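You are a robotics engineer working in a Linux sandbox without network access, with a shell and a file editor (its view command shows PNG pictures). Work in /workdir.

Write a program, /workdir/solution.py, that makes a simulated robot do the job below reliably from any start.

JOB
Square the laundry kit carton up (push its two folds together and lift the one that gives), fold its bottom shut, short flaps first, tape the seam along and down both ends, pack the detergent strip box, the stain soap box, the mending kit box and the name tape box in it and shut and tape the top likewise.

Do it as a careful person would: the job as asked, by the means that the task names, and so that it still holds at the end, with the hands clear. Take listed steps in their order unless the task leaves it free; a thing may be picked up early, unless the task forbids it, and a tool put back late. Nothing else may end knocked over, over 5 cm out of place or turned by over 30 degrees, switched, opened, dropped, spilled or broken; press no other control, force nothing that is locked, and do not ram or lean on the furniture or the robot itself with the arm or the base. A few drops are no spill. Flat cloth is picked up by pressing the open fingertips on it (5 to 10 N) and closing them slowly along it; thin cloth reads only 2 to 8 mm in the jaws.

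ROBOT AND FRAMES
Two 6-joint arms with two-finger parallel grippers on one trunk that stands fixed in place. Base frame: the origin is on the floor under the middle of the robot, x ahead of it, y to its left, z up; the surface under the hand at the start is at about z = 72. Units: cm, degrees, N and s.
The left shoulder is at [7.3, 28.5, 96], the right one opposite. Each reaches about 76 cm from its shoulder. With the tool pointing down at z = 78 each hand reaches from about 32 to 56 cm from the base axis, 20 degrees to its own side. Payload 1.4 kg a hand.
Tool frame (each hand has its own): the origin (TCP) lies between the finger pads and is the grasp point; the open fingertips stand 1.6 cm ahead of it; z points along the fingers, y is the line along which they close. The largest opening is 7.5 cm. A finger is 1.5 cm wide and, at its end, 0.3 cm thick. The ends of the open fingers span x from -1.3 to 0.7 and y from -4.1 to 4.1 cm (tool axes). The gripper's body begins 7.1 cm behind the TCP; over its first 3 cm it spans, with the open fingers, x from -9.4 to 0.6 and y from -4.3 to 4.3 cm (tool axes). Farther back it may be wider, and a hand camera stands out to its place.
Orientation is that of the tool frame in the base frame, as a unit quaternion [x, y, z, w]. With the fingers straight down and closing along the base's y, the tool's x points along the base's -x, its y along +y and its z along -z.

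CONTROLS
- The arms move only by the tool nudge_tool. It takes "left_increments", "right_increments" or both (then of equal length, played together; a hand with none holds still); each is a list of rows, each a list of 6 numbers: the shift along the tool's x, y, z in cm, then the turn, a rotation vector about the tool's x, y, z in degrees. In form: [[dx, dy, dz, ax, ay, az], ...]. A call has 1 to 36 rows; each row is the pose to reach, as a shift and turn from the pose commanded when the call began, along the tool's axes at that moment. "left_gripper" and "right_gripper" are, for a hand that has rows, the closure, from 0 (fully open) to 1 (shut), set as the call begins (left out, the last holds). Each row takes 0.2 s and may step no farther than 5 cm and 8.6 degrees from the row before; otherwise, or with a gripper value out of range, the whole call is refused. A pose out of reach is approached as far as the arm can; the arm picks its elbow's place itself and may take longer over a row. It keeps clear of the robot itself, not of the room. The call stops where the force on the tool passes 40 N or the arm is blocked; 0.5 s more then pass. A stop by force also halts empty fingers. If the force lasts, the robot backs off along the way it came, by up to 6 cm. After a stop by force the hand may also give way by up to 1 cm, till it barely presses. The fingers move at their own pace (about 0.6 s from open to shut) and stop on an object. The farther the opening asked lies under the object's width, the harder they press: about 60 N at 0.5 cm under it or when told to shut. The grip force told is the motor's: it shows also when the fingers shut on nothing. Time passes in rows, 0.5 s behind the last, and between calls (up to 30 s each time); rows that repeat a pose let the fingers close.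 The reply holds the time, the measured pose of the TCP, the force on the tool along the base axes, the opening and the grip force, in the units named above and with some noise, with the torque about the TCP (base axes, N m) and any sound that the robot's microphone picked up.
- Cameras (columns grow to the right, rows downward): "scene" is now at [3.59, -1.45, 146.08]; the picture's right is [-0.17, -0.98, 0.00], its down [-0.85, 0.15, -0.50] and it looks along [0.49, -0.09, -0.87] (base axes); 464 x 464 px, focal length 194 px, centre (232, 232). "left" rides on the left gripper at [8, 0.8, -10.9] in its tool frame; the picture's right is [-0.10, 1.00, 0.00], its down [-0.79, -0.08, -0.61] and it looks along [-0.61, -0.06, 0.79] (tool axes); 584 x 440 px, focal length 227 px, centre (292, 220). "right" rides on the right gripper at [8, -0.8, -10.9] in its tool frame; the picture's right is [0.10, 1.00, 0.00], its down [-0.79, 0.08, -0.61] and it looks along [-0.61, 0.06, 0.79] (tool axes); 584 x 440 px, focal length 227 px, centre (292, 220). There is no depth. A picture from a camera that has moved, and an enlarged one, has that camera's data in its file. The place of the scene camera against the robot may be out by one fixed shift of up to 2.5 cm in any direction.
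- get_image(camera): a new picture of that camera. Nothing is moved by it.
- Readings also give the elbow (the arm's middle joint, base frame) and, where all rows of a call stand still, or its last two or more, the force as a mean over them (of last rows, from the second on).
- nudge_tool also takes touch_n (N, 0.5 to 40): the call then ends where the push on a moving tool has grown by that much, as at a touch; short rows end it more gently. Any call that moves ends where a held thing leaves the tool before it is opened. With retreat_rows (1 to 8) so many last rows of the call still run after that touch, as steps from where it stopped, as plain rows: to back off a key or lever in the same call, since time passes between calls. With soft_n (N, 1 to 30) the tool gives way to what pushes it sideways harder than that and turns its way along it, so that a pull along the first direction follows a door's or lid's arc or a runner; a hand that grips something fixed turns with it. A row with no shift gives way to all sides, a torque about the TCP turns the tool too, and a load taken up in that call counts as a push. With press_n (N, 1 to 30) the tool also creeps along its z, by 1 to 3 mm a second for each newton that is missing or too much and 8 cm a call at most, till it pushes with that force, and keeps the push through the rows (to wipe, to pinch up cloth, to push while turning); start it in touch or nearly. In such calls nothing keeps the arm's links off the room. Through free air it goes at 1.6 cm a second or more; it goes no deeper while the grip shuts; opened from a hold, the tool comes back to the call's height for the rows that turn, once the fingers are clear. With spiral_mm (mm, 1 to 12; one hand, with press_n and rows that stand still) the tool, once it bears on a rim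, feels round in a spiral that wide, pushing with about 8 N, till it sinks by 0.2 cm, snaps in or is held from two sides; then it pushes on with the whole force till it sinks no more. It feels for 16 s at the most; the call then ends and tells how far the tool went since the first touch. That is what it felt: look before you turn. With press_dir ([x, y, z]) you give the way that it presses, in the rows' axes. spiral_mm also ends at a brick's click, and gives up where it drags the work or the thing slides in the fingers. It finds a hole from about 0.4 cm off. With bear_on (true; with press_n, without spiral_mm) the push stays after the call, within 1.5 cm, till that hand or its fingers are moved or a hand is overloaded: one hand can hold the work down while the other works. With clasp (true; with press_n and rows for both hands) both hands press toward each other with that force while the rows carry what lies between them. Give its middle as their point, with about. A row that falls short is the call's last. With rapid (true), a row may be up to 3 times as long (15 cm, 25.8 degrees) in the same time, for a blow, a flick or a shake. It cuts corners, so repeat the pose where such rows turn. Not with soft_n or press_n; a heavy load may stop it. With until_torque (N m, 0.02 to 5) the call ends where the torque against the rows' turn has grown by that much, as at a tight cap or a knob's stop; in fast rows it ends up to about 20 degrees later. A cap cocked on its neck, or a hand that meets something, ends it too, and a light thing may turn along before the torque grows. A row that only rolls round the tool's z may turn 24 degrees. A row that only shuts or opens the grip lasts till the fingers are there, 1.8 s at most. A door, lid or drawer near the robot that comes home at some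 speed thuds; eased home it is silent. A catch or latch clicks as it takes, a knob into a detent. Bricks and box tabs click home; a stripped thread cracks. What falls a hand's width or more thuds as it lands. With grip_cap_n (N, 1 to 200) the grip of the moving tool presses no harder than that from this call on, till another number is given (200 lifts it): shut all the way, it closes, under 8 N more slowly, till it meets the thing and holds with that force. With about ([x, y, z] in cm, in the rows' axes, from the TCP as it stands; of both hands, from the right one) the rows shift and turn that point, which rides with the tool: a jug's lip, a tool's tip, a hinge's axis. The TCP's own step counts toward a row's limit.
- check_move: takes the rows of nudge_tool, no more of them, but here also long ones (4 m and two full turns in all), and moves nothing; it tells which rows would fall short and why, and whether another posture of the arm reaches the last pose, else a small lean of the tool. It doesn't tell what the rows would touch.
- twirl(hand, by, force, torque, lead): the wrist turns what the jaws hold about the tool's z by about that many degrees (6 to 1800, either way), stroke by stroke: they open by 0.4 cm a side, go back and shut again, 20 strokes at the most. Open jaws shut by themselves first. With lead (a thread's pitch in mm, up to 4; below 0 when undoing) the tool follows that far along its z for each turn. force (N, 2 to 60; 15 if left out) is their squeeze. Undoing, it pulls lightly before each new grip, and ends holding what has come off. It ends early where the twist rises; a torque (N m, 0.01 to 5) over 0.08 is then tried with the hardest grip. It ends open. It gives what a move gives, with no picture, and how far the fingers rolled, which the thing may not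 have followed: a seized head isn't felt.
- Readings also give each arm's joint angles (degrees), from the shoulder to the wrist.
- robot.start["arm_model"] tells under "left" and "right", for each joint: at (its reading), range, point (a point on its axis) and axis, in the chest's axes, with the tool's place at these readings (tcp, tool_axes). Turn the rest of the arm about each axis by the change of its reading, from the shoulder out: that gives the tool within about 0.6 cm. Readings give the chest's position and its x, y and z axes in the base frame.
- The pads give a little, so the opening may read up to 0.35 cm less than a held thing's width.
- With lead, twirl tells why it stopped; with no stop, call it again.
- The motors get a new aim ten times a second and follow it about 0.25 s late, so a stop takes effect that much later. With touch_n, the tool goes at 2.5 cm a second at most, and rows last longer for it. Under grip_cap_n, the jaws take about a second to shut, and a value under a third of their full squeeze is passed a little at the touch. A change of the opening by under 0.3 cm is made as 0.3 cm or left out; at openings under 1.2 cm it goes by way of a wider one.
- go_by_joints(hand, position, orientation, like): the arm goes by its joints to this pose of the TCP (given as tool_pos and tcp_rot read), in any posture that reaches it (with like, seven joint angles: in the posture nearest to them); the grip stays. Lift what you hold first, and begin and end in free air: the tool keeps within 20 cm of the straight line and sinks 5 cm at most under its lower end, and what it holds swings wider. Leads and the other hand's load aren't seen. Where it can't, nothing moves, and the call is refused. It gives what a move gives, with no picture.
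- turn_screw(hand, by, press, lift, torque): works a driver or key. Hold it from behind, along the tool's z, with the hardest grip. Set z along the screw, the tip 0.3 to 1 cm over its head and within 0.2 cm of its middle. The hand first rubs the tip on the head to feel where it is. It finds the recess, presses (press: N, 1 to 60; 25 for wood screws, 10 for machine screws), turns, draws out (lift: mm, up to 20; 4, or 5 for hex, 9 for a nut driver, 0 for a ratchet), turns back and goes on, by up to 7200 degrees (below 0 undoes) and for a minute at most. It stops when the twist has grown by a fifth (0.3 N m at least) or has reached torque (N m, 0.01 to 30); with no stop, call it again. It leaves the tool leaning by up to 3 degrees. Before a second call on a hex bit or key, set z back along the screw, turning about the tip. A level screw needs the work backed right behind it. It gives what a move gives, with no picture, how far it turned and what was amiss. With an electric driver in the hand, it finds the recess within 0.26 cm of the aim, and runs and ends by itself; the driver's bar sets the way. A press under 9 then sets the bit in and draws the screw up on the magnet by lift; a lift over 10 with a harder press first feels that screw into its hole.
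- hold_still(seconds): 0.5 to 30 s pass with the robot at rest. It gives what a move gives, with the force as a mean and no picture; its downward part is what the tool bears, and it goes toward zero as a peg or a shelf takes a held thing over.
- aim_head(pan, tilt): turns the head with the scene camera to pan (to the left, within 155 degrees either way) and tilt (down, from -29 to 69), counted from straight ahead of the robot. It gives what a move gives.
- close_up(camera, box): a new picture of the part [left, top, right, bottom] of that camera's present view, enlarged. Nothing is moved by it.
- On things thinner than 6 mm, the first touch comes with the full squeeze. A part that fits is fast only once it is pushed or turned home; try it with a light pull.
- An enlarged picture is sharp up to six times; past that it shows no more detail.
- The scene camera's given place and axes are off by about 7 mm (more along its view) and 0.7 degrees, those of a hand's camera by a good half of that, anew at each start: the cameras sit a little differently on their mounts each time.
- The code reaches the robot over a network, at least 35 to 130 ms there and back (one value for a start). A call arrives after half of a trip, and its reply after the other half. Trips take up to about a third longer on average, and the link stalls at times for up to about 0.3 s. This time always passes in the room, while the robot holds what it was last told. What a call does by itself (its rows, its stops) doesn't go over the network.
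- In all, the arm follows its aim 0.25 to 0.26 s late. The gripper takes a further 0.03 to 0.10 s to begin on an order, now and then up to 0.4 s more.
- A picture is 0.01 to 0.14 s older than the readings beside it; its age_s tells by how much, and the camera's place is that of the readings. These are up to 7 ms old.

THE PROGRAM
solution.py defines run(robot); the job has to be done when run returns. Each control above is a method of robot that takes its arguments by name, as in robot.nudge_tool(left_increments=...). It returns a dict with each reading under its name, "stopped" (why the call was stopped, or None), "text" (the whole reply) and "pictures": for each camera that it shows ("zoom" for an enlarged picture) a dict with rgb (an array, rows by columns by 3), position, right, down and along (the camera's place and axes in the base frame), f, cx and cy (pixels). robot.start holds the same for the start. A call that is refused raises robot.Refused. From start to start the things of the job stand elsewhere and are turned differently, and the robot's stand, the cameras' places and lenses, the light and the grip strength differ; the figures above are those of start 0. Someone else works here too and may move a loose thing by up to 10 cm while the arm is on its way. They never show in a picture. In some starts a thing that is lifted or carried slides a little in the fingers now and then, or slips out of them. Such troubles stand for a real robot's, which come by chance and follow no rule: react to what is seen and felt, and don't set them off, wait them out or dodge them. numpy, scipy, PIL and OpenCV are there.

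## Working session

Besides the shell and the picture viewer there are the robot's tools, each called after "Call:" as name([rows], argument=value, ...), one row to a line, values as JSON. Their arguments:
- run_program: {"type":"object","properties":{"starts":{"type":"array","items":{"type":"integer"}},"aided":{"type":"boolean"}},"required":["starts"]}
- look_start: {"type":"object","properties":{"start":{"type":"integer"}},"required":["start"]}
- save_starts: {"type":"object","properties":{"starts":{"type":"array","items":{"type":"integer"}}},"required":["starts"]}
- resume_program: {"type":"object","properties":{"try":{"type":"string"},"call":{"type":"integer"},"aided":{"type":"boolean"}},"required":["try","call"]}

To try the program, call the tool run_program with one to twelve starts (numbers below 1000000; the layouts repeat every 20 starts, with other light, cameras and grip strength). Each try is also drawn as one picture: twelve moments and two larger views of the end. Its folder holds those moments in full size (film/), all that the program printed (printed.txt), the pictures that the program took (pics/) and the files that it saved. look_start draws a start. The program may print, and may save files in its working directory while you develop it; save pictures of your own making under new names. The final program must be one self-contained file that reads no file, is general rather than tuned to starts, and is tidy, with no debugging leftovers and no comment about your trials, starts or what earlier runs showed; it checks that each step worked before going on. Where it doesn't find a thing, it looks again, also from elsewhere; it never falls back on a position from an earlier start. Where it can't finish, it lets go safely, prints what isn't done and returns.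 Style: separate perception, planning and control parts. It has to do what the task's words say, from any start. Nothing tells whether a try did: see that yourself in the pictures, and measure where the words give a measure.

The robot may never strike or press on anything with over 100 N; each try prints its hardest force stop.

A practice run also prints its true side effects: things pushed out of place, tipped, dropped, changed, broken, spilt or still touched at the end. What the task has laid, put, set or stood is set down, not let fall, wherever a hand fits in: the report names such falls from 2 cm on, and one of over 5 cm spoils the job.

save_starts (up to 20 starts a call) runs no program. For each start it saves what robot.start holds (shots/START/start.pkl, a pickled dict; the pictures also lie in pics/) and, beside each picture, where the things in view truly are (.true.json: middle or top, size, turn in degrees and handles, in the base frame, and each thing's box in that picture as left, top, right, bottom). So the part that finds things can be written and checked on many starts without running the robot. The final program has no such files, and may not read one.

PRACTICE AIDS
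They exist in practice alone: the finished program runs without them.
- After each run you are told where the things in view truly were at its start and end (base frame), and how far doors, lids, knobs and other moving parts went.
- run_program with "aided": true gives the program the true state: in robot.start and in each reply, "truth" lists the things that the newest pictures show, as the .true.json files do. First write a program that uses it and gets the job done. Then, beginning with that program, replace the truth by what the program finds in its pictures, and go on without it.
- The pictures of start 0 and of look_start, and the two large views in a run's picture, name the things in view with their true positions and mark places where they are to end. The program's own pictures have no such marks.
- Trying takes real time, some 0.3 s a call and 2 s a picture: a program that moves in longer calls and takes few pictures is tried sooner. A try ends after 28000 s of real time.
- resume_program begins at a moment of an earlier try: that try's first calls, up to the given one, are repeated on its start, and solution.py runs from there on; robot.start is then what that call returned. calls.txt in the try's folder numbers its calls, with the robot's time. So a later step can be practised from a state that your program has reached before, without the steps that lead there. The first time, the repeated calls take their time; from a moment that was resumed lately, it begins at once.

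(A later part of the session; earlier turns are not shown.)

```bash
cd /workdir; cat lib/k_pack.py lib/m_job.py
```

```text
class Packing(Taping):
    """Putting the packets into the carton: two rows and two layers, toward its far end."""
    FLOOR, SQUEEZE = 0.76, 14.0
    SLOTS = {'detergent strip box': (3.9, 0.0), 'stain soap box': (-4.0, 0.0),  # aside of the seam, and over the floor
             'mending kit box': (3.0, 2.8), 'name tape box': (-3.0, 3.0)}

    @staticmethod
    def hand_on(packet, off, lean, tilt=0.0):
        """The hand's pose in a packet's frame, its fingertips `off` ahead of the middle."""
        return tip_at(tool_down(0, lean, tilt), [off, 0, max(0.65, 2 * packet.half[2] - 1.9) + 0.7 * packet.half[1] * sin(abs(tilt))])

    @classmethod
    def hand_over(cls, packet, hold, up):
        """The hand's pose on its way down to a packet, which is as slanted as the hand is tilted."""
        return packet.foot @ shifted(cls.hand_on(packet, *hold), rot(X, hold[2]) @ Z * up)

    @staticmethod
    def gape(packet):
        return min(OPEN, 2 * packet.half[1] + 2.2)

    def picks(self, side, packet, leans, tilts, stiff=0.1):
        """The ranked ways (flip, off, lean, tilt) for a hand to take a packet; `stiff` is the cost of a degree of tilt."""
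        def way(flip, *hold):
            return [self.hand_over(packet.changed(yaw=packet['yaw'] + flip), hold, up) for up in (0, 3, 6)]

        options = [(abs(off) * 0.2 + abs(tilt) * stiff, (flip, off, lean, tilt))
                   for flip, off, lean, tilt in itertools.product((0, 180), (0, 1.3, -1.3, -2.6), leans, tilts)]
        return self.ranked(side, options, way, self.gape(packet), but=[packet])

    def stowing(self, carton, packet, off, lean, tilt, along):
        """The hand's poses from over the carton down to the packet's place in it."""
        aside, layer = self.SLOTS[packet.name]
        S, floor = shifted(self.seam(carton), -carton.rim * Z), self.FLOOR + layer
        way = []
        for share, height, pitch in ((0.3, 19.3, 10), (0.3, 14.5, 3), (0.5, 10.5, 0), (1, floor + 3.8, 0), (1, floor, 0)):
            R = rot(X, math.copysign(tilt, aside)) @ rot(Y, -pitch)
            lift = packet.half[1] * sin(tilt) + packet.half[0] * sin(pitch)
            way.append(S @ pose(R, [along, aside * share, height + lift]) @ self.hand_on(packet, off, lean))
        return way

    def stows(self, side, carton, packet):
        """The ranked ways (off, lean, tilt, along) for a hand to put a packet in."""
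        T, half = carton.parts()
        options = [(0.25 * abs(along - 2.3) + 0.03 * tilt, (off, lean, tilt, along)) for off, lean, tilt, along in
                   itertools.product((0, 1.3, -1.3, -2.6), (0, 6, 12, 18, 24), (8, 13, 18), np.arange(1.4, 4.0, 0.8))]
        return self.ranked(side, options, lambda *c: self.stowing(carton, packet, *c), 2 * packet.half[1] + 0.3, but=[self.carton, packet],
                           touch=[Block(T[i], half[i]) for i in range(8)])

    def plan_packing(self, side, packet):
        """The merit, the room left, and a pick and a stow that go together."""
        best = {}
        for stow in self.stows(side, self.carton, packet)[::-1]:
            best[stow[2][:2]] = stow
        pairs = [(min(pick[1] + 1, stow[1]) + 0.3 * (pick[0] + stow[0]) - 0.08 * abs(pick[2][2] - lean), min(pick[1], stow[1]), pick[2], stow[2])
                 for pick in self.picks(side, packet, range(-6, 34, 6), (0, 7, -7))
                 for (off, lean), stow in best.items() if off == pick[2][1] and abs(pick[2][2] - lean) <= 12]
        return max(pairs, key=lambda pair: pair[0])

    def packer(self, middle):
        """The hand that is nearer to the packets and to the carton's place."""
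        places = np.array([middle] + [packet.foot[:2, 3] for packet in self.packets.values()])
        return min(self.arms, key=lambda side: np.linalg.norm(places - self.arms[side].kin.base, axis=1).sum())

    def packing_spot(self):
        """The hand that packs, and the carton where that hand reaches into it and past it best."""
        middle, plans = self.work_place(), []
        flared = self.carton.changed(**dict(zip(Carton.UPPER, (-28, -15) * 2)))
        side = self.packer(middle)
        if side == 'left':
            places = [(middle[0] + x, middle[1] + y, yaw) for x, y, yaw in itertools.product((-1, 1.5), (3, 0, 6), (-28, -34, -22))]
        else:
            places = [(*apply(self.board.foot, [-1.5, y, 0])[:2], self.board['yaw'] + turn) for y in (0.5, 2) for turn in (6, 12)]
        for x, y, yaw in places:
            spot = flared.changed(x=x, y=y, yaw=yaw)
            rooms = [self.stows(side, spot, Packet(0, 0, 0, name))[0][1] for name in list(Packet.KINDS)[:2]]
            plans.append((min(*rooms, 2.0) + min(self.clearance(spot), 3.0) - 0.001 * len(plans), side, spot))
        return max(plans, key=lambda plan: plan[0])[1:]

    def find_packet(self, name):
        """Find a packet near where it was last known, whichever side of it is up; None if it is not there."""
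        last, views = self.packets[name], []
        others = self.loose([last])
        for attempt in range(4):
            side = min(self.arms, key=lambda side: np.linalg.norm(self.arms[side].kin.base - last.foot[:2, 3]) + 8 * (side == 'right'))
            points = apply(last.foot, CORNERS * (last.half + np.array([1, 1, 0]) * (5 + 4 * attempt)))
            taken = [view.posture for view in views if view.camera == side]
            fresh = self.look_from(side, points, unlike=taken, near=22 + 4 * attempt, far=36 + 5 * attempt), self.overview(points, 6 + 5 * attempt)
            views, fits = views[-2:] + [view for view in fresh if view is not None], []
            for up in (2, 1, 0):
                fits.append(fitted(Packet(last['x'], last['y'], last['yaw'], name, up), views, 12 + 7 * attempt, 90, others))
                if fits[0][1] > 0.62:
                    break
            found, rating = max(fits, key=lambda fit: fit[1])
            if rating > 0.55 - 0.05 * attempt:
                self.packets[name] = found
                return found
        return None

    def lies_inside(self, side, name):
        """Whether a hand's camera, held over the carton, sees a packet's colour through its opening."""
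        S = self.seam()
        options = variants((15, 25, 5, 35), (2, 0, 4), (11, 9.5, 13))

        def over(lean, along, up):
            return [S @ tip_at(tool_down(0, lean), [along, 0, up])]

        self.go(side, *over(*self.plan(side, options, over, -1.5, opening=OPEN, but=[self.carton])), OPEN, hold=2)
        view = self.view(side)
        opening = view.project(apply(S, [[x, y, 0] for x in np.arange(-10, 10, 0.3) for y in np.arange(-6.6, 6.7, 0.3)]))
        print('  inside', *[f'{100 * view.look_up(view.colour((c,)) * view.clear, opening).mean():.1f}' for _, c in Packet.KINDS.values()])
        return view.look_up(view.colour(Packet.KINDS[name][1:]) * view.clear, opening).mean() > 0.012

    def topple_packet(self, packet):
        """Push a packet that stands on edge over onto its face, toward where there is room."""
        def crowded(toward):
            landing = np.array([[*apply(packet.foot, [0, toward * packet.half[1:].sum(), 1]), packet.half[2]]])
            return max(0.0, 1 - min(other.distance(landing) for other in self.obstacles([packet])))

        self.topple(packet, packet.half[1], 2 * packet.half[2] - 1.0, crowded)

    def clear_work_place(self):
        """Bring the carton within reach, and put the packets aside if they leave it no good place."""
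        if self.carton['spread'] < 10 and self.bring_out():
            for name, packet in list(self.packets.items()):
                if self.crowding(packet, [Block(*self.carton.bounds())]):
                    self.find_packet(name)
        place = self.work_place(self.packets.values())
        if self.place_merit(self.work_place()) > self.place_merit(place, self.packets.values()) - 1.5:
            return
        for name in 2 * list(self.packets)[::-1]:
            if Block(*self.packets[name].bounds()).distance(np.array([[*place, BOARD_Z + 1, 14.0]])) < 0 and self.find_packet(name):
                with contextlib.suppress(Stuck):
                    self.relay(self.packets[name], self.packer(place), place)

    def take(self, side, packet, flip, *hold):
        """Grip a packet gently and lift it."""
        arm, packet = self.arms[side], packet.changed(yaw=packet['yaw'] + flip)
        T, self.packets[packet.name] = self.hand_over(packet, hold, 0), packet
        up = self.hand_over(packet, hold, 1)[:3, 3] - T[:3, 3]
        self.go(side, shifted(T, 5.5 * up), self.gape(packet))
        self.confirm(packet)
        self.servo(**{side: shifted(T, 3.2 * up)}, tries=1, speed=8)
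        self.move(**{side: shifted(arm.aim, -3.2 * up)}, speed=2.5, touch_n=7)
        if arm.tip[2] - apply(T, TIP)[2] < 0.9:
            self.move(**{side: arm.aim}, grip={side: 0.0}, grip_cap_n=self.SQUEEZE, hold=7)
        if abs(arm.width - 2 * packet.half[1]) > 0.7:
            self.release(side, OPEN, shifted(T, 7 * up))
            raise Upset(f'the {packet.name} was not gripped')
        centres = np.linspace(-1, 1, 3)[:, None] * (packet.half[0] - packet.half[1], 0, 0) + packet.half * Z
        arm.held, arm.hold = self.packets.pop(packet.name), inv(packet.foot) @ T
        arm.load = placed(inv(arm.hold), np.column_stack([centres, np.full(3, packet.half[1] + 0.5)]))
        self.move(**{side: shifted(arm.aim, 5 * up)}, speed=8)

    def set_down(self, side, packet):
        T = packet.foot @ self.arms[side].hold
        self.go(side, shifted(T, 4 * Z), speed=18)
        self.move(**{side: shifted(T, -1.5 * Z)}, speed=2.5, touch_n=5)
        self.packets[packet.name] = packet
        self.release(side, self.gape(packet), shifted(self.arms[side].aim, 6 * Z))

    def stow(self, side, packet, choice, short_of):
        """Lower the held packet to its place, or at most `short_of` cm short of it, and let go."""
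        arm, way = self.arms[side], self.stowing(self.carton, packet, *choice)
        self.go(side, way[0], speed=18)
        self.confirm(self.carton)
        self.servo(**{side: way[1]}, tries=1, speed=6)
        lag = arm.aim[:3, 3] - arm.pose[:3, 3]
        self.move(**{side: [shifted(T, lag) for T in way[2:-1] + [shifted(way[-1], -0.8 * Z)]]}, speed=2.5, touch_n=6)
        depth = arm.pose[2, 3] - way[-1][2, 3]
        print('  stow', np.array(choice), 'depth', round(depth, 1))
        rising = [T for T in way[::-1] if T[2, 3] > arm.pose[2, 3] + 1] or [way[0]]
        if depth > short_of:
            self.move(**{side: rising}, speed=8)
            raise Upset(f'something in the carton is in the way of the {packet.name}')
        self.packets[packet.name] = packet.changed(x=self.carton['x'], y=self.carton['y'])
        self.release(side, min(OPEN, arm.width + 1.0), rising)

    def free_spots(self, packet, avoid):
        """Places (cost, packet) on the board to put a packet down, off the gun's end of it."""
        spots = [packet.changed(x=x, y=y, yaw=yaw) for yaw in range(-90, 91, 30) for x, y, _ in
                 apply(self.board.foot, [[x, y, 0] for x in range(-12, 13, 2) for y in range(2, 41, 2)])]
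        outline = (CORNERS[1::2, None] * packet.half * np.array([[1, 1, 1], [0, 1, 1], [0.5, 0, 1]])).reshape(-1, 3)
        balls = np.array([np.column_stack([apply(spot.foot, outline), np.zeros(len(outline))]) for spot in spots])
        free = np.min([thing.distance(balls) for thing in self.obstacles([packet]) + avoid], 0)
        return [(0.01 * math.dist(spot.foot[:2, 3], packet.foot[:2, 3]) + max(0.0, 3.5 - space), (spot,))
                for spot, space in zip(spots, free) if space > 1.0]

    def relay(self, packet, packer, away_from=None):
        """Carry or push a packet to where the packing hand takes it better, or off a place where the carton will spin."""
        if packet.up != 2:
            return self.topple_packet(packet)
        picks = {(side, option[2][0], option[2][2] // 12): option for side in self.arms
                 for option in self.picks(side, packet, range(-12, 48, 6), (0, 8, -8), 0.05)[::-1] if option[1] > -0.6}
        spinning = [] if away_from is None else [Cluster(np.array([[*away_from, BOARD_Z + 1, 13.5]]))]

        def awkward(there):
            arm, (T, half) = there.foot[:2, 3] - self.arms[packer].kin.base, self.carton.bounds()
            return (abs(np.linalg.norm(arm) - 42) + 0.08 * abs(wrapped(there['yaw'] - heading(arm), 180)) + max(0.0, self.farthest(there) - 17)
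                    + 3 * max(0.0, NEAREST_X - there['x']) + 1.5 * self.crowding(there, self.bodies([packet]) + spinning + [Block(T, half + [3, 3, 0])]))

        def merits(side, *hold):
            T = self.hand_on(packet, *hold)
            ranked = self.ranked(side, spots, lambda spot: [spot.foot @ T, shifted(spot.foot @ T, 5 * Z)], self.gape(packet), but=[packet])
            return {spot: merit for merit, _, (spot,), _ in ranked}

        spots, plans = self.free_spots(packet, spinning), [(-4.0, None, None, None)]
        if picks and spots:
            handy = merits(packer, -1.3, 18)
            if away_from is not None:
                handy = {spot: 16 - 0.25 * math.dist(spot.foot[:2, 3], self.arms[packer].kin.base) for spot in handy}
            for (side, *_), (merit, _, pick, _) in picks.items():
                for spot, put in merits(side, *pick[1:]).items():
                    plans.append((min(merit, put, handy[spot]) + 0.2 * (merit + put) + 0.7 * (side == packer), side, pick, spot))
        best, side, pick, spot = max(plans, key=lambda plan: plan[0])
        print('  relay', packet.name[:5], side, round(best, 1), pick, spot and np.round(list(spot.values.values())))
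        if spot is None:
            self.packets[packet.name] = self.shove(packet, awkward, (3, 6, 9))
        else:
            self.take(side, packet, *pick)
            self.set_down(side, spot)

    def pack(self, name, side, spot):
        """Find a packet, bring it nearer if need be, and put it in the carton."""
        self.shift_to(spot['x'], spot['y'], self.carton['yaw'] + wrapped(spot['yaw'] - self.carton['yaw'], 180), (3.5, 10))
        for attempt in range(8):
            near = math.dist(self.packets[name].foot[:2, 3], self.carton.foot[:2, 3]) < 18
            inside = near and self.lies_inside(side, name)
            packet = None if inside else self.find_packet(name)
            if packet is None:
                if not (inside or self.lies_inside(side, name)):
                    raise Failed(f'the {name} is not found')
                del self.packets[name]
                return
            if packet.up != 2:
                self.topple_packet(packet)
                continue
            _, left, pick, stow = self.plan_packing(side, packet)
            print('  pack', name[:5], round(left, 1), pick)
            if left < -0.3 and attempt < 2 or left < -1.5:
                self.relay(packet, side)
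            else:
                self.take(side, packet, *pick)
                self.stow(side, packet, stow, min(1.9 + 0.9 * self.upsets, 3.7))
        raise Failed(f'the {name} is not packed')


# ======================================================================================
# The job
# ======================================================================================

class Job(Packing):
    """The steps in their order, each begun afresh after an upset."""

    def __init__(self, robot):
        super().__init__(robot)
        self.home = None
        self.steps = [('find the things', self.begin),
                      ('clear a place to work', self.clear_work_place),
                      ('square the carton up', self.square_up),
                      ('stand it on its top flaps', self.stand),
                      ('fold the bottom shut', lambda: self.fold_shut(False)),
                      ('tape the bottom', self.tape),
                      ('turn the carton over', lambda: self.turn_over(self.work_place())),
                      ('pack the four boxes', self.fill),
                      ('fold the top shut', lambda: self.fold_shut(True)),
                      ('tape the top', self.tape),
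                      ('put the tape gun back', self.finish)]

    def persist(self, step, *arguments):
        upsets = 0
        for attempt in range(12):
            self.upsets = upsets
            try:
                if attempt:
                    self.let_go()
                    self.find_again()
                return step(*arguments)
            except Upset as upset:
                print(f'{upset}; trying again')
                upsets += not isinstance(upset, Slip)
            if upsets == 6:
                break
        raise Failed('it went wrong too often')

    def let_go(self):
        """Lift the hands, and put what they hold back where they took it."""
        self.move(*(shifted(arm.pose, 5 * Z * (arm.busy or arm.held is not None)) for arm in self.arms.values()), speed=8)
        self.margin = max(self.margin, 0.0)
        for arm in self.arms.values():
            arm.busy, arm.astray = False, True
        for side, arm in self.arms.items():
            thing = arm.held
            if thing is not None and arm.load is not None:
                try:
                    self.lay_gun(thing) if isinstance(thing, Gun) else self.set_down(side, thing)
                except Upset as upset:
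                    print(upset)
            if arm.held is not None:
                below = (arm.pose @ inv(arm.hold))[:, 3]
                if isinstance(thing, Gun):
                    self.gun = Gun(*below[:2], thing['yaw'], Gun.ON_BACK)
                else:
                    self.packets[thing.name] = thing.changed(x=below[0], y=below[1])
                self.release(side, OPEN, arm.aim)

    def find_again(self):
        if self.carton.stance == 'lying' and not self.carton['short+']:
            self.find_tube(self.carton, 10, 20)
        else:
            self.find_carton(self.carton, 8, 20)

    def begin(self):
        self.survey()
        self.home = self.gun.changed()

    def stand(self):
        if self.carton['spread'] < 80:
            self.square_up()
        self.stand_up(self.work_place())

    def tape(self):
        spot = self.taping_spot()
        rack = self.gun_place(spot)
        if self.carton.stance == 'upright':
            rack = self.gun.changed()
        yaw = self.carton['yaw'] + wrapped(spot['yaw'] - self.carton['yaw'], 180)
        print('  tape', round(spot['x']), round(spot['y']), spot['yaw'], np.round(self.taping_room(spot)[0], 1), np.round(list(rack.values.values())))
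        for turn in (0, -180):
            self.persist(self.tape_end, spot, yaw + turn, rack)

    def fill(self):
        side, spot = self.packing_spot()
        print('  fill', side, round(spot['x']), round(spot['y']), spot['yaw'])
        if max(self.carton['short+'], self.carton['short-']) > -15:
            self.persist(self.open_wide, spot.foot[:2, 3] if side == 'left' else self.work_place(), spot['yaw'])
        for name in Packet.KINDS:
            if name in self.packets:
                self.persist(self.pack, name, side, spot)

    def finish(self):
        place = self.resting_place(self.home)
        self.move_gun(place, min(12.0, 27 - gap(place.frame, self.home.frame)[1]))
        self.find_carton(self.carton)
        points = np.vstack([thing.corners() for thing in self.loose()])
        for side in self.arms:
            self.make_way(side, np.column_stack([points, np.zeros(len(points))]), 11)

    def work(self):
        try:
            while self.steps:
                self.persist(self.steps[0][1])
                del self.steps[0]
        except Failed as failure:
            print(f'Stopped: {failure}. Not done: ' + '; '.join(name for name, _ in self.steps) + '.')
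            self.let_go()
```

```bash
cd /workdir; cat lib/i_flaps.py; cat lib/d_room.py
```

```text
class Folding(Turning):
    """Folding the upper flaps of the standing carton shut, each hand from its own side of the seam."""
    # A fingertip's ways: how far out from the middle and how high over the rim, the tool's lean and the push in N.
    FLARE = ((8.3, 10.0, 36), (8.6, 5.8, 36), (12.0, 5.6, 35), (14.2, 4.8, 33), (15.5, 3.7, 31), (12.5, 6.0, 34), (12.0, 11.0, 36))
    SPLAY = ((7.3, 5.7, 42), (9.0, 5.2, 42), (10.2, 4.6, 42), (6.5, 6.0, 42), (6.5, 11.0, 42))
    SHORT = ((11.2, 5.7, 35), (9.7, 5.2, 33), (8.2, 4.3, 31), (7.0, 2.9, 28), (6.3, 1.2, 26),
             (6.6, -2.0, 22, -1), (7.3, -3.4, 18, -2), (8.3, -4.1, 15, -3), (9.0, -4.5, 13, -4), (9.5, -4.7, 12, -5))
    LONG = ((13.2, 11.0, 34), (12.5, 6.3, 28), (8.8, 6.0, 26), (7.4, 5.5, 28), (6.0, 4.9, 32), (4.6, 4.2, 38), (3.4, 2.8, 44), (2.9, 0.6, 46))

    def seam(self, carton=None):
        """A frame in the middle of the carton's rim, x along the seam and away from the robot."""
        carton = carton or self.carton
        return level(carton['x'], carton['y'], wrapped(carton['yaw'] + 20, 180) - 20, BOARD_Z + carton.rim)

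    def plan_flaps(self, options, steps, at, touch=(), sides=('left', 'right')):
        """For each hand, what gives its poses for some steps; `at(arm, *choice, *step)` is a hand's pose."""
        arms = [self.arms[side] for side in sides]
        tasks = [(options, lambda *c, arm=arm: [at(arm, *c, *step[:3]) for step in steps]) for arm in arms]
        if len(arms) == 2:
            choices = self.plan_both(*tasks, but=[self.carton], touch=touch)
        else:
            choices = [self.plan(*sides, *tasks[0], -2.0, but=[self.carton], avoid=[Cluster(self.other(*sides).balls())])]
        return [lambda *steps, arm=arm, c=c: [at(arm, *c, *step) for step in steps] for arm, c in zip(arms, choices)]

    def plan_shorts(self, steps):
        S, (T, half) = self.seam(), self.carton.changed(**{'long+': -12, 'long-': -12}).parts()
        squaring = np.clip(0.17 * (90 - self.carton['spread']), -2.5, 2.5)

        def at(arm, yaw, tilt, out, height, lean, push=0.0, down=0.0):
            R, (out, height) = rot(Y, tilt * arm.way) @ tool_down(-arm.way * yaw, lean), (np.resize(v, 2)[int(arm.way < 0)] for v in (out, height))
            tip = [-arm.way * out, arm.way * np.interp(height, (-3.5, 1, 4.5, 5.7), (2.8, 0, squaring, squaring - 0.8)), height - 0.4]
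            return arm.kin.straining(S @ tip_at(R, tip), push * arm.way * S[:3, 0] - down * Z)

        return self.plan_flaps(variants((85, 72, 98, 60), (0, 7, -7, 14)), steps, at, [Block(T[i], half[i]) for i in (5, 7)])

    def over_long(self, arm, yaw, along, out, height, lean, push=0.0, down=0.0):
        S = self.seam()
        T = S @ tip_at(tool_down(-arm.way * yaw, lean), [along, arm.way * out, height])
        return arm.kin.straining(T, -push * arm.way * S[:3, 1] - down * Z)

    def plan_longs(self, middle):
        return self.plan_flaps(variants((80, 65, 95, 50), middle * np.array([1, 0.5, 0])), self.LONG, self.over_long)

    def plan_splay(self, steps):
        """Pulling the long walls apart along a diagonal takes the shear out of a limp tube."""
        spread = self.carton['spread']
        skew = self.carton.limp * (np.clip(0.9 + 0.33 * (spread - 90), 0.2, 3.4) + 7.5 * cos(spread))
        return self.plan_flaps(variants((80, 65, 95, 50)), steps, lambda arm, yaw, *step: self.over_long(arm, yaw, -arm.way * skew, *step))

    def approach(self, left, right, steps):
        """Bring both fingertips over the carton and down to where they begin their push."""
        self.go_both(*left(steps[0]), *right(steps[0]), 0.0)
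        self.confirm(self.carton)
        self.move(*left(steps[1]), *right(steps[1]), speed=8)

    def flare(self, plan, steps, seconds):
        """Bend two opposite flaps outward."""
        left, right = plan(steps)
        self.approach(left, right, steps)
        self.march(left(*steps[2:5]), right(*steps[2:5]))
        self.wait(seconds)
        self.move(left(*steps[5:]), right(*steps[5:]), speed=8)

    def flare_longs(self):
        """Take the long flaps out of the short ones' way."""
        leaning = np.clip(max(self.carton['long+'], self.carton['long-']), 0, 40)
        out, height = min(4.4, HALF[1] - FLAP * sin(leaning) - 1.2), FLAP * cos(leaning) - 1.7
        self.flare(self.plan_splay, ((out, 10.5, 42), (out, height, 42)) + self.SPLAY, 3)
        self.carton = self.carton.changed(**{'long+': -12, 'long-': -12})

    def open_wide(self, place, yaw):
        """Flare all four flaps at a place that both hands reach, to let a hand in between them."""
        self.shift_to(*place, self.carton['yaw'] + wrapped(yaw - self.carton['yaw'], 180))
        self.flare_longs()
        self.flare(self.plan_shorts, self.FLARE, 5)
        self.find_flaps(-28, -12, 7, 16)
        print('  flared', [round(self.carton[name]) for name in Carton.UPPER])
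        if max(self.carton['short+'], self.carton['short-']) > -8 and self.upsets < 2:
            self.carton = self.carton.changed(**dict.fromkeys(Carton.UPPER, -10))
            raise Upset('a short flap has not stayed flared')

    def give_way(self):
        """Take both fingertips off flaps that do not fold."""
        away = unit((self.left.tip - self.right.tip) * (1, 1, 0))
        self.move(*([shifted(arm.pose, arm.way * out * away + up * Z) for out, up in ((0.5, 0), (3, 1.5), (3, 9))] for arm in self.arms.values()), speed=8)
        return False

    def ends(self):
        """The short flaps by the hand that folds them."""
        return dict(zip(self.arms, ('short-', 'short+')[::1 if self.seam()[:3, 0] @ self.carton.foot[:3, 0] > 0 else -1]))

    def fold_shorts(self, packed):
        """Fold the short flaps far past the level, so that they stay there; False if they jam.

        In the packed carton the far one goes only as far as the goods."""
        flared = np.radians([max(0.0, -self.carton[name]) for name in self.ends().values()])
        out = 13.5 + FLAP * np.sin(flared)
        start = (out + 0.4, 10.0, 36), (out, FLAP * np.cos(flared) - 1.85, 36)
        left, right = self.plan_shorts(start + self.SHORT + (((6.9, 6.3), (-2.7, 1.2), 22),) * packed)
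        self.approach(left, right, start)
        self.servo(*left(start[1]), *right(start[1]), tries=1)
        if not self.march(left(*self.SHORT[:5]), right(*self.SHORT[:5])):
            return self.give_way()
        for _ in range(3 * packed):
            if self.right.tip[2] - self.seam()[2, 3] > -1.5:
                self.move(right=right(*self.SHORT[5:7]), speed=2, touch_n=7)
        why = self.move(left(*self.SHORT[5:]), None if packed else right(*self.SHORT[5:]), speed=3, hold=2, touch_n=24)
        print('  shorts', self.left.force.round(), self.right.force.round(), round(self.right.tip[2] - self.seam()[2, 3], 1), str(why)[:70])
        leaving, ways = [(7.4, -3.0, 19), (7.0, 0, 25), (7.0, 4, 30), (7.0, 11, 40)], {'left': left, 'right': right}

        def way_out(side):
            return ways[side](leaving[int(self.arms[side].tip[2] - self.seam()[2, 3] > -2.7)], *leaving[1:])

        if packed and 'other' in str(why):
            self.wait(15)
            self.move(right=way_out('right')[:3] + right((11, 11, 40)), speed=7)
            del ways['right']
            why = self.move(left(*self.SHORT[6:]), speed=3, hold=2, touch_n=24)
        if not why:
            self.wait(20)
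        self.move(**{side: way_out(side) for side in ways}, speed=7)
        return True

    def fold_over(self, side, ways):
        """Fold the long flaps in turn, one hand pressing its short flap and the carton down till a long flap lies over it."""
        arm, first = self.arms[side], self.other(side)
        S, (T, half) = self.seam(), self.carton.parts()
        folding = first.kin.balls(first.kin.solve(np.array(ways[first.side](*self.LONG))))

        def over(yaw, lean, out, height):
            return S @ tip_at(tool_down(-arm.way * yaw, lean), [-arm.way * out, 3.0 * arm.way, height])

        hold = self.plan(side, variants((85, 72, 98, 60), (32, 26, 38), (7.3, 6.3)), lambda *c: [over(*c, height) for height in (11, -1)], -2.0,
                         but=[self.carton], touch=[Block(T[i], half[i]) for i in (5, 7)], avoid=[Cluster(folding.reshape(-1, 4))])
        self.go_both(**{side: over(*hold, 11), first.side: ways[first.side](self.LONG[0])[0]}, opening=0.0)
        self.confirm(self.carton)
        self.move(**{side: over(*hold, 3)}, speed=8)
        self.servo(**{side: over(*hold, -0.5)}, tries=1, speed=4)
        for _ in range(5):
            self.move(**{side: shifted(arm.aim, -0.65 * Z)}, speed=3, hold=2)
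            if arm.force[2] > 5:
                break
        self.move(**{side: arm.kin.straining(arm.aim, -8 * Z)}, speed=2)
        print('  holder', (arm.tip - S[:3, 3])[2].round(1), arm.force.round())
        self.move(**{first.side: ways[first.side](self.LONG[1])}, speed=8)
        folded = self.march(**{first.side: ways[first.side](*self.LONG[2:7])})
        if folded:
            self.move(**{first.side: ways[first.side](self.LONG[7], (2.9, 0.5, 46, 0, 6))}, speed=3)
        self.move(**{side: [over(*hold, 4), over(*hold, 11)] + ways[side](*self.LONG[:2]) * folded}, speed=8)
        return folded and self.march(**{side: ways[side](*self.LONG[2:7])})

    def fold_longs(self, holder):
        """Fold the long flaps and press their creases; False if they are held up by the short ones."""
        left, right = self.plan_longs(-2.0 * self.arms[holder].way if holder else 0.0)
        if holder:
            folded = self.fold_over(holder, dict(left=left, right=right))
        else:
            self.approach(left, right, self.LONG)
            folded = self.march(left(*self.LONG[2:7]), right(*self.LONG[2:7]))
        if not folded:
            return self.give_way()
        self.move(left(self.LONG[7]), right(self.LONG[7]), speed=4)
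        self.move(left((2.9, 0.4, 46, 0, 10)), right((2.9, 0.4, 46, 0, 10)), speed=2)
        self.wait(20)
        leaving = (3.3, 2.6, 44), (5, 6, 44), (9, 12, 40)
        self.move(left(*leaving), right(*leaving), speed=8)
        return True

    def find_flaps(self, short, long, span=4.0, turn=10.0):
        """Find the carton, whose upper flaps are expected at about these angles, and the angles that they have."""
        expected = self.carton.changed(spread=90, **dict(zip(Carton.UPPER, (short, long) * 2)))
        views = self.watch(expected)
        carton = search(expected, views, span, turn, 1.0)[0]
        for _ in range(2):
            for part, name in ((5, 'long+'), (7, 'long-')):
                carton = scan(carton, name, np.arange(-45, 92, 5), views, part, self.board)
            for part, name in ((4, 'short+'), (6, 'short-')) if min(carton['long+'], carton['long-']) < 35 else ():
                carton = scan(carton, name, np.arange(105, -75, -5), views, part, self.board, 0.1 * (short < -5))
                shut = carton.changed(**{name: 90})
                if carton[name] > 80 or (short > 80 and quality(shut, views, 0.35, parts=[part]) > 0.8):
                    carton = shut
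            free = [name for name in Carton.UPPER if name[0] == 'l' or carton[name] < 70] + ['spread'] * int(carton.stance == 'stilts' and long < 20)
            carton, rating = fitted(carton, views, 1.5, 5, self.loose([self.carton]), **dict.fromkeys(free, 6))
        self.carton = carton
        if rating < 0.5:
            self.find_carton(carton, **dict.fromkeys(free, 6))

    def fold_shut(self, packed):
        """Fold the short flaps and then the long ones."""
        place = self.work_place()
        if packed:
            self.find_flaps(-28, -15)
        for attempt in range(5):
            off = wrapped(self.carton['yaw'] + 19, 180)
            if self.shift_to(*place, self.carton['yaw'] - off + np.clip(off, -8, 6), (3.5 if attempt else 5 + 2 * packed, 12)) and (packed or attempt):
                self.find_flaps(self.carton['short+'], self.carton['long+'])
            for again in range(3):
                if self.carton['spread'] > 94 or max(self.carton['long+'], self.carton['long-']) > -4 or (attempt and not again):
                    self.flare_longs()
                    self.find_flaps(self.carton['short+'], -18)
            self.find_flaps(90 if self.fold_shorts(packed) else 0, -12)
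            raised = [side for side, name in self.ends().items() if self.carton[name] <= 80] or ['right'] * packed
            if len(raised) < 2 and min(self.carton['short+'], self.carton['short-']) > 50:
                self.find_flaps(90, 52 if self.fold_longs(*raised or [None]) else 0)
                if min(self.carton['long+'], self.carton['long-']) > 35:
                    return
            self.upsets += 1
        raise Failed('the flaps do not fold shut')


# ======================================================================================
# Planning: free space and routes
# ======================================================================================

class Block:
    """An obstacle: a box with a pose and half sizes."""

    def __init__(self, T, half):
        self.T, self.back, self.half = T, inv(T), np.asarray(half, float)

    def distance(self, balls):
        d = np.abs(apply(self.back, balls[..., :3])) - self.half
        outside = np.sqrt((np.maximum(d, 0) ** 2).sum(-1))
        return (outside + np.minimum(d.max(-1), 0) - balls[..., 3]).min(-1)


class Cluster:
    """An obstacle made of balls."""

    def __init__(self, balls):
        self.balls = balls

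    def distance(self, balls):
        p, q = balls[..., :3], self.balls[:, :3]
        d = np.sqrt(np.maximum((p * p).sum(-1)[..., None] + (q * q).sum(-1) - 2 * p @ q.T, 0))
        return ((d - self.balls[:, 3]).min(-1) - balls[..., 3]).min(-1)


def apart(a, b):
    """The least distance between two sets of balls, posture by posture."""
    d = np.linalg.norm(a[..., :, None, :3] - b[..., None, :, :3], axis=-1)
    return (d - a[..., :, None, 3] - b[..., None, :, 3]).min((-1, -2))


PLATFORM = Block(pose(p=[3, 0, 82.5]), [12.6, 43.6, 3.1])
MAST = Block(pose(p=[0, 0, 120]), [4, 4, 31])


def fences(board, margin=0.0):
    """The arms stay over the board: clear of the walls off its ends and of what stands behind it.

    A margin keeps them farther off the walls; one below zero lets them reach that much farther behind the board."""
    slope = pose(rot(Y, 17), [19.5 - min(margin, 0), 0, 0]) @ pose(p=[20, 0, 10])
    return [Block(board @ pose(p=[0, y, 30]), [150, 50 + max(margin, 0), 100]) for y in (106, -106)] + [Block(board @ slope, [20, 34, 18])]


def guarded(kin, q, balls):
    """How far a hand is from where the robot stops it at its own body; it takes the fingers for open."""
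    hand = np.concatenate([placed(kin.forward(np.nan_to_num(q)), hand_balls(OPEN)), balls[..., HAND_BALLS:HAND_BALLS + 4, :]], -2)
    column = Cluster(np.array([[*kin.base, z, 6.0] for z in (88, 92, 96)]))
    upper_arm = 1.46 * balls[..., 31, :3] - 0.46 * balls[..., 30, :3]
    camera = np.linalg.norm(balls[..., HAND_BALLS - 1, :3] - upper_arm, axis=-1) - 5.2
    return np.minimum(np.minimum(PLATFORM.distance(hand), column.distance(hand)), camera) - 1.0


def room(kin, q, opening=0.0, avoid=(), touch=(), load=None):
    """For postures, the least of: cm to any obstacle, and fifths of the degrees to a joint limit or to the wrist's dead point.

    The fingers' ends and the load may meet the board and what is named in `touch`."""
    balls = kin.balls(q, opening, load)
    bulk = balls[..., FINGER_ENDS:balls.shape[-2] - (0 if load is None else len(load)), :]
    limits = np.minimum(kin.margin(q), 70 - np.abs(np.nan_to_num(q)[..., 4] - kin.STRAIGHT[4]))
    least = np.minimum(limits / 5, (bulk[..., 2] - bulk[..., 3]).min(-1) - BOARD_Z + 1)
    least = np.minimum(least, guarded(kin, q, balls))
    for obstacle in (PLATFORM, MAST, *avoid):
        least = np.minimum(least, obstacle.distance(balls))
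    for obstacle in touch:
        least = np.minimum(least, obstacle.distance(bulk) + 1)
    return least


def route(kin, start, goal, opening, avoid, load=None, over=None, wanted=3.0):
    """Postures through which an arm gets from start to goal in straight lines of its joints, and the room left.

    A load is kept near the point `over`, where it could be fetched if it slipped."""
    ends = room(kin, np.array([start, goal]), opening, avoid, load=load)
    reach = np.array([0.7, 0.6, 0.5, 0.35, 0.35, 0.2])

    def rate(ways, steps):
        s = np.linspace(0, 1, steps + 1)[1:, None]
        q = np.concatenate([ways[:, i, None] * (1 - s) + ways[:, i + 1, None] * s for i in range(ways.shape[1] - 1)], 1)
        away = [np.linalg.norm((q - end) * reach, axis=-1) for end in (start, goal)]
        needed = np.minimum(wanted, np.minimum(*(e - 0.3 + 0.25 * np.maximum(d - 3, 0) for e, d in zip(ends, away))))
        lack = (needed - room(kin, q, opening, avoid, load=load)).max(1)
        legs = np.linalg.norm(np.diff(ways, axis=1) * reach, axis=-1)
        if over is not None:
            astray = np.linalg.norm((placed(kin.forward(q), load)[..., :3].mean(-2) - over) * (1, 1, 0.4), axis=-1)
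            legs = legs * (1 + (astray.reshape(*legs.shape, steps) ** 2).mean(-1) / 60)
        return lack, legs.sum(1)

    best = straight = np.linspace(start, goal, 4)
    (lack,), (length,) = rate(best[None], 10)
    if lack <= 0 and over is None:
        return best[::3], wanted
    chance = np.random.default_rng(0)
    for spread in (0.5, 1.0, 1.0, 1.6, 0, 0) if over is None else (0.5, 1.0, 1.0, 0.6, 0.6, 0.3, 0.3, 0):
        ways = np.tile(best, (60, 1, 1))
        if spread and (lack > 0 or over is not None):
            shake = (chance.normal(size=(60, 1, 6)) + chance.normal(size=(60, 2, 6)) * 0.6) * [14, 16, 16, 20, 14, 22]
            ways[:, 1:3] = np.clip(best[1:3] + shake * spread, kin.range[:, 0] + 16, kin.range[:, 1] - 16)
        else:
            ways += (straight - best) * chance.uniform(size=ways.shape) ** 3
        lacks, lengths = rate(ways, 10)
        costs = np.maximum(lacks, 0) * (60 if over is None else 300) + lengths
        i = np.argmin(costs)
        if costs[i] < max(lack, 0) * (60 if over is None else 300) + length:
            best, lack, length = ways[i], lacks[i], lengths[i]
    return best, wanted - max(lack, 0)


def variants(*axes):
    """All combinations of some lists of values, each with a cost that grows with how late its values are listed."""
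    return [(0.2 * sum(i for i, _ in combination), tuple(value for _, value in combination))
            for combination in itertools.product(*map(enumerate, axes))]


def choose(kin, options, poses_of, opening=0.0, avoid=(), touch=(), load=None, enough=4.0):
    """Options (cost, choice) with their merit and postures, best first; merit is the room left less the cost."""
    q = kin.solve(np.array([poses_of(*choice) for _, choice in options]))
    merit = np.full(len(options), -99.0)
    able = kin.margin(q).min(1) > -10
    if able.any():
        merit[able] = np.minimum(room(kin, q[able], opening, avoid, touch, load).min(1), enough)
    order = np.argsort(np.array([cost for cost, _ in options]) - merit)
    return [(merit[i] - options[i][0], merit[i], options[i][1], q[i]) for i in order]


def choose_pair(kins, ranked, opening=0.0, keep=14):
    """Of both hands' ranked options, the two that leave the most room, also to each other."""
    heads = [[(merit, left, choice, kin.balls(q, opening)) for merit, left, choice, q in options[:keep]]
             for kin, options in zip(kins, ranked)]
    pairs = []
    for a, b in itertools.product(*heads):
        free = apart(a[3], b[3]).min() - 0.5
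        pairs.append((min(a[0], b[0], free) + 0.2 * (a[0] + b[0]) + 0.4 * min(free, 3.0), min(a[1], b[1], free), a[2], b[2]))
    return max(pairs, key=lambda pair: pair[0])[1:]


def vantages(kin, mount, lens, points, avoid, near=22.0, far=42.0, steep=60.0):
    """Postures from which a hand's camera sees some points, and how good each is; `lens` is a view of that camera."""
    chance, n = np.random.default_rng(1), 9000
    azimuth, roll = chance.uniform(0, 2 * np.pi, (2, n, 1))
    rise, distance = np.radians(chance.uniform(30, 89, (n, 1))), chance.uniform(near, far, (n, 1))
    ray = np.hstack([np.cos(azimuth) * np.cos(rise), np.sin(azimuth) * np.cos(rise), -np.sin(rise)])
    side = unit(np.cross(ray, Z))
    side = side * np.cos(roll) + np.cross(ray, side) * np.sin(roll)
    T = np.tile(np.eye(4), (n, 1, 1))
    T[:, :3, :3] = np.stack([np.cross(side, ray), side, ray], -1) @ Rotation.from_rotvec(Y * chance.uniform(0.2, 0.45, (n, 1))).as_matrix()
    T[:, :3, 3] = points.mean(0) - ray * distance - T[:, :3, :3] @ mount[:3, 3]
    q = kin.solve(T)
    able = np.flatnonzero(kin.margin(q) > 10)
    able = able[room(kin, q[able], OPEN, avoid) > 2] if len(able) else able
    seen = np.array([np.mean(lens.look_up(lens.clear, lens.project(points, eye)) *
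                             ~hidden(eye[:3, 3], points, PLATFORM.T[None], PLATFORM.half[None] + 1)) for eye in T[able] @ mount])
    merit = 10 * seen - 0.05 * np.abs(np.degrees(rise[able, 0]) - steep) - 0.04 * distance[able, 0]
    return q[able], merit + (np.minimum(room(kin, q[able], OPEN, avoid), 4.5) if len(able) else 0)
```

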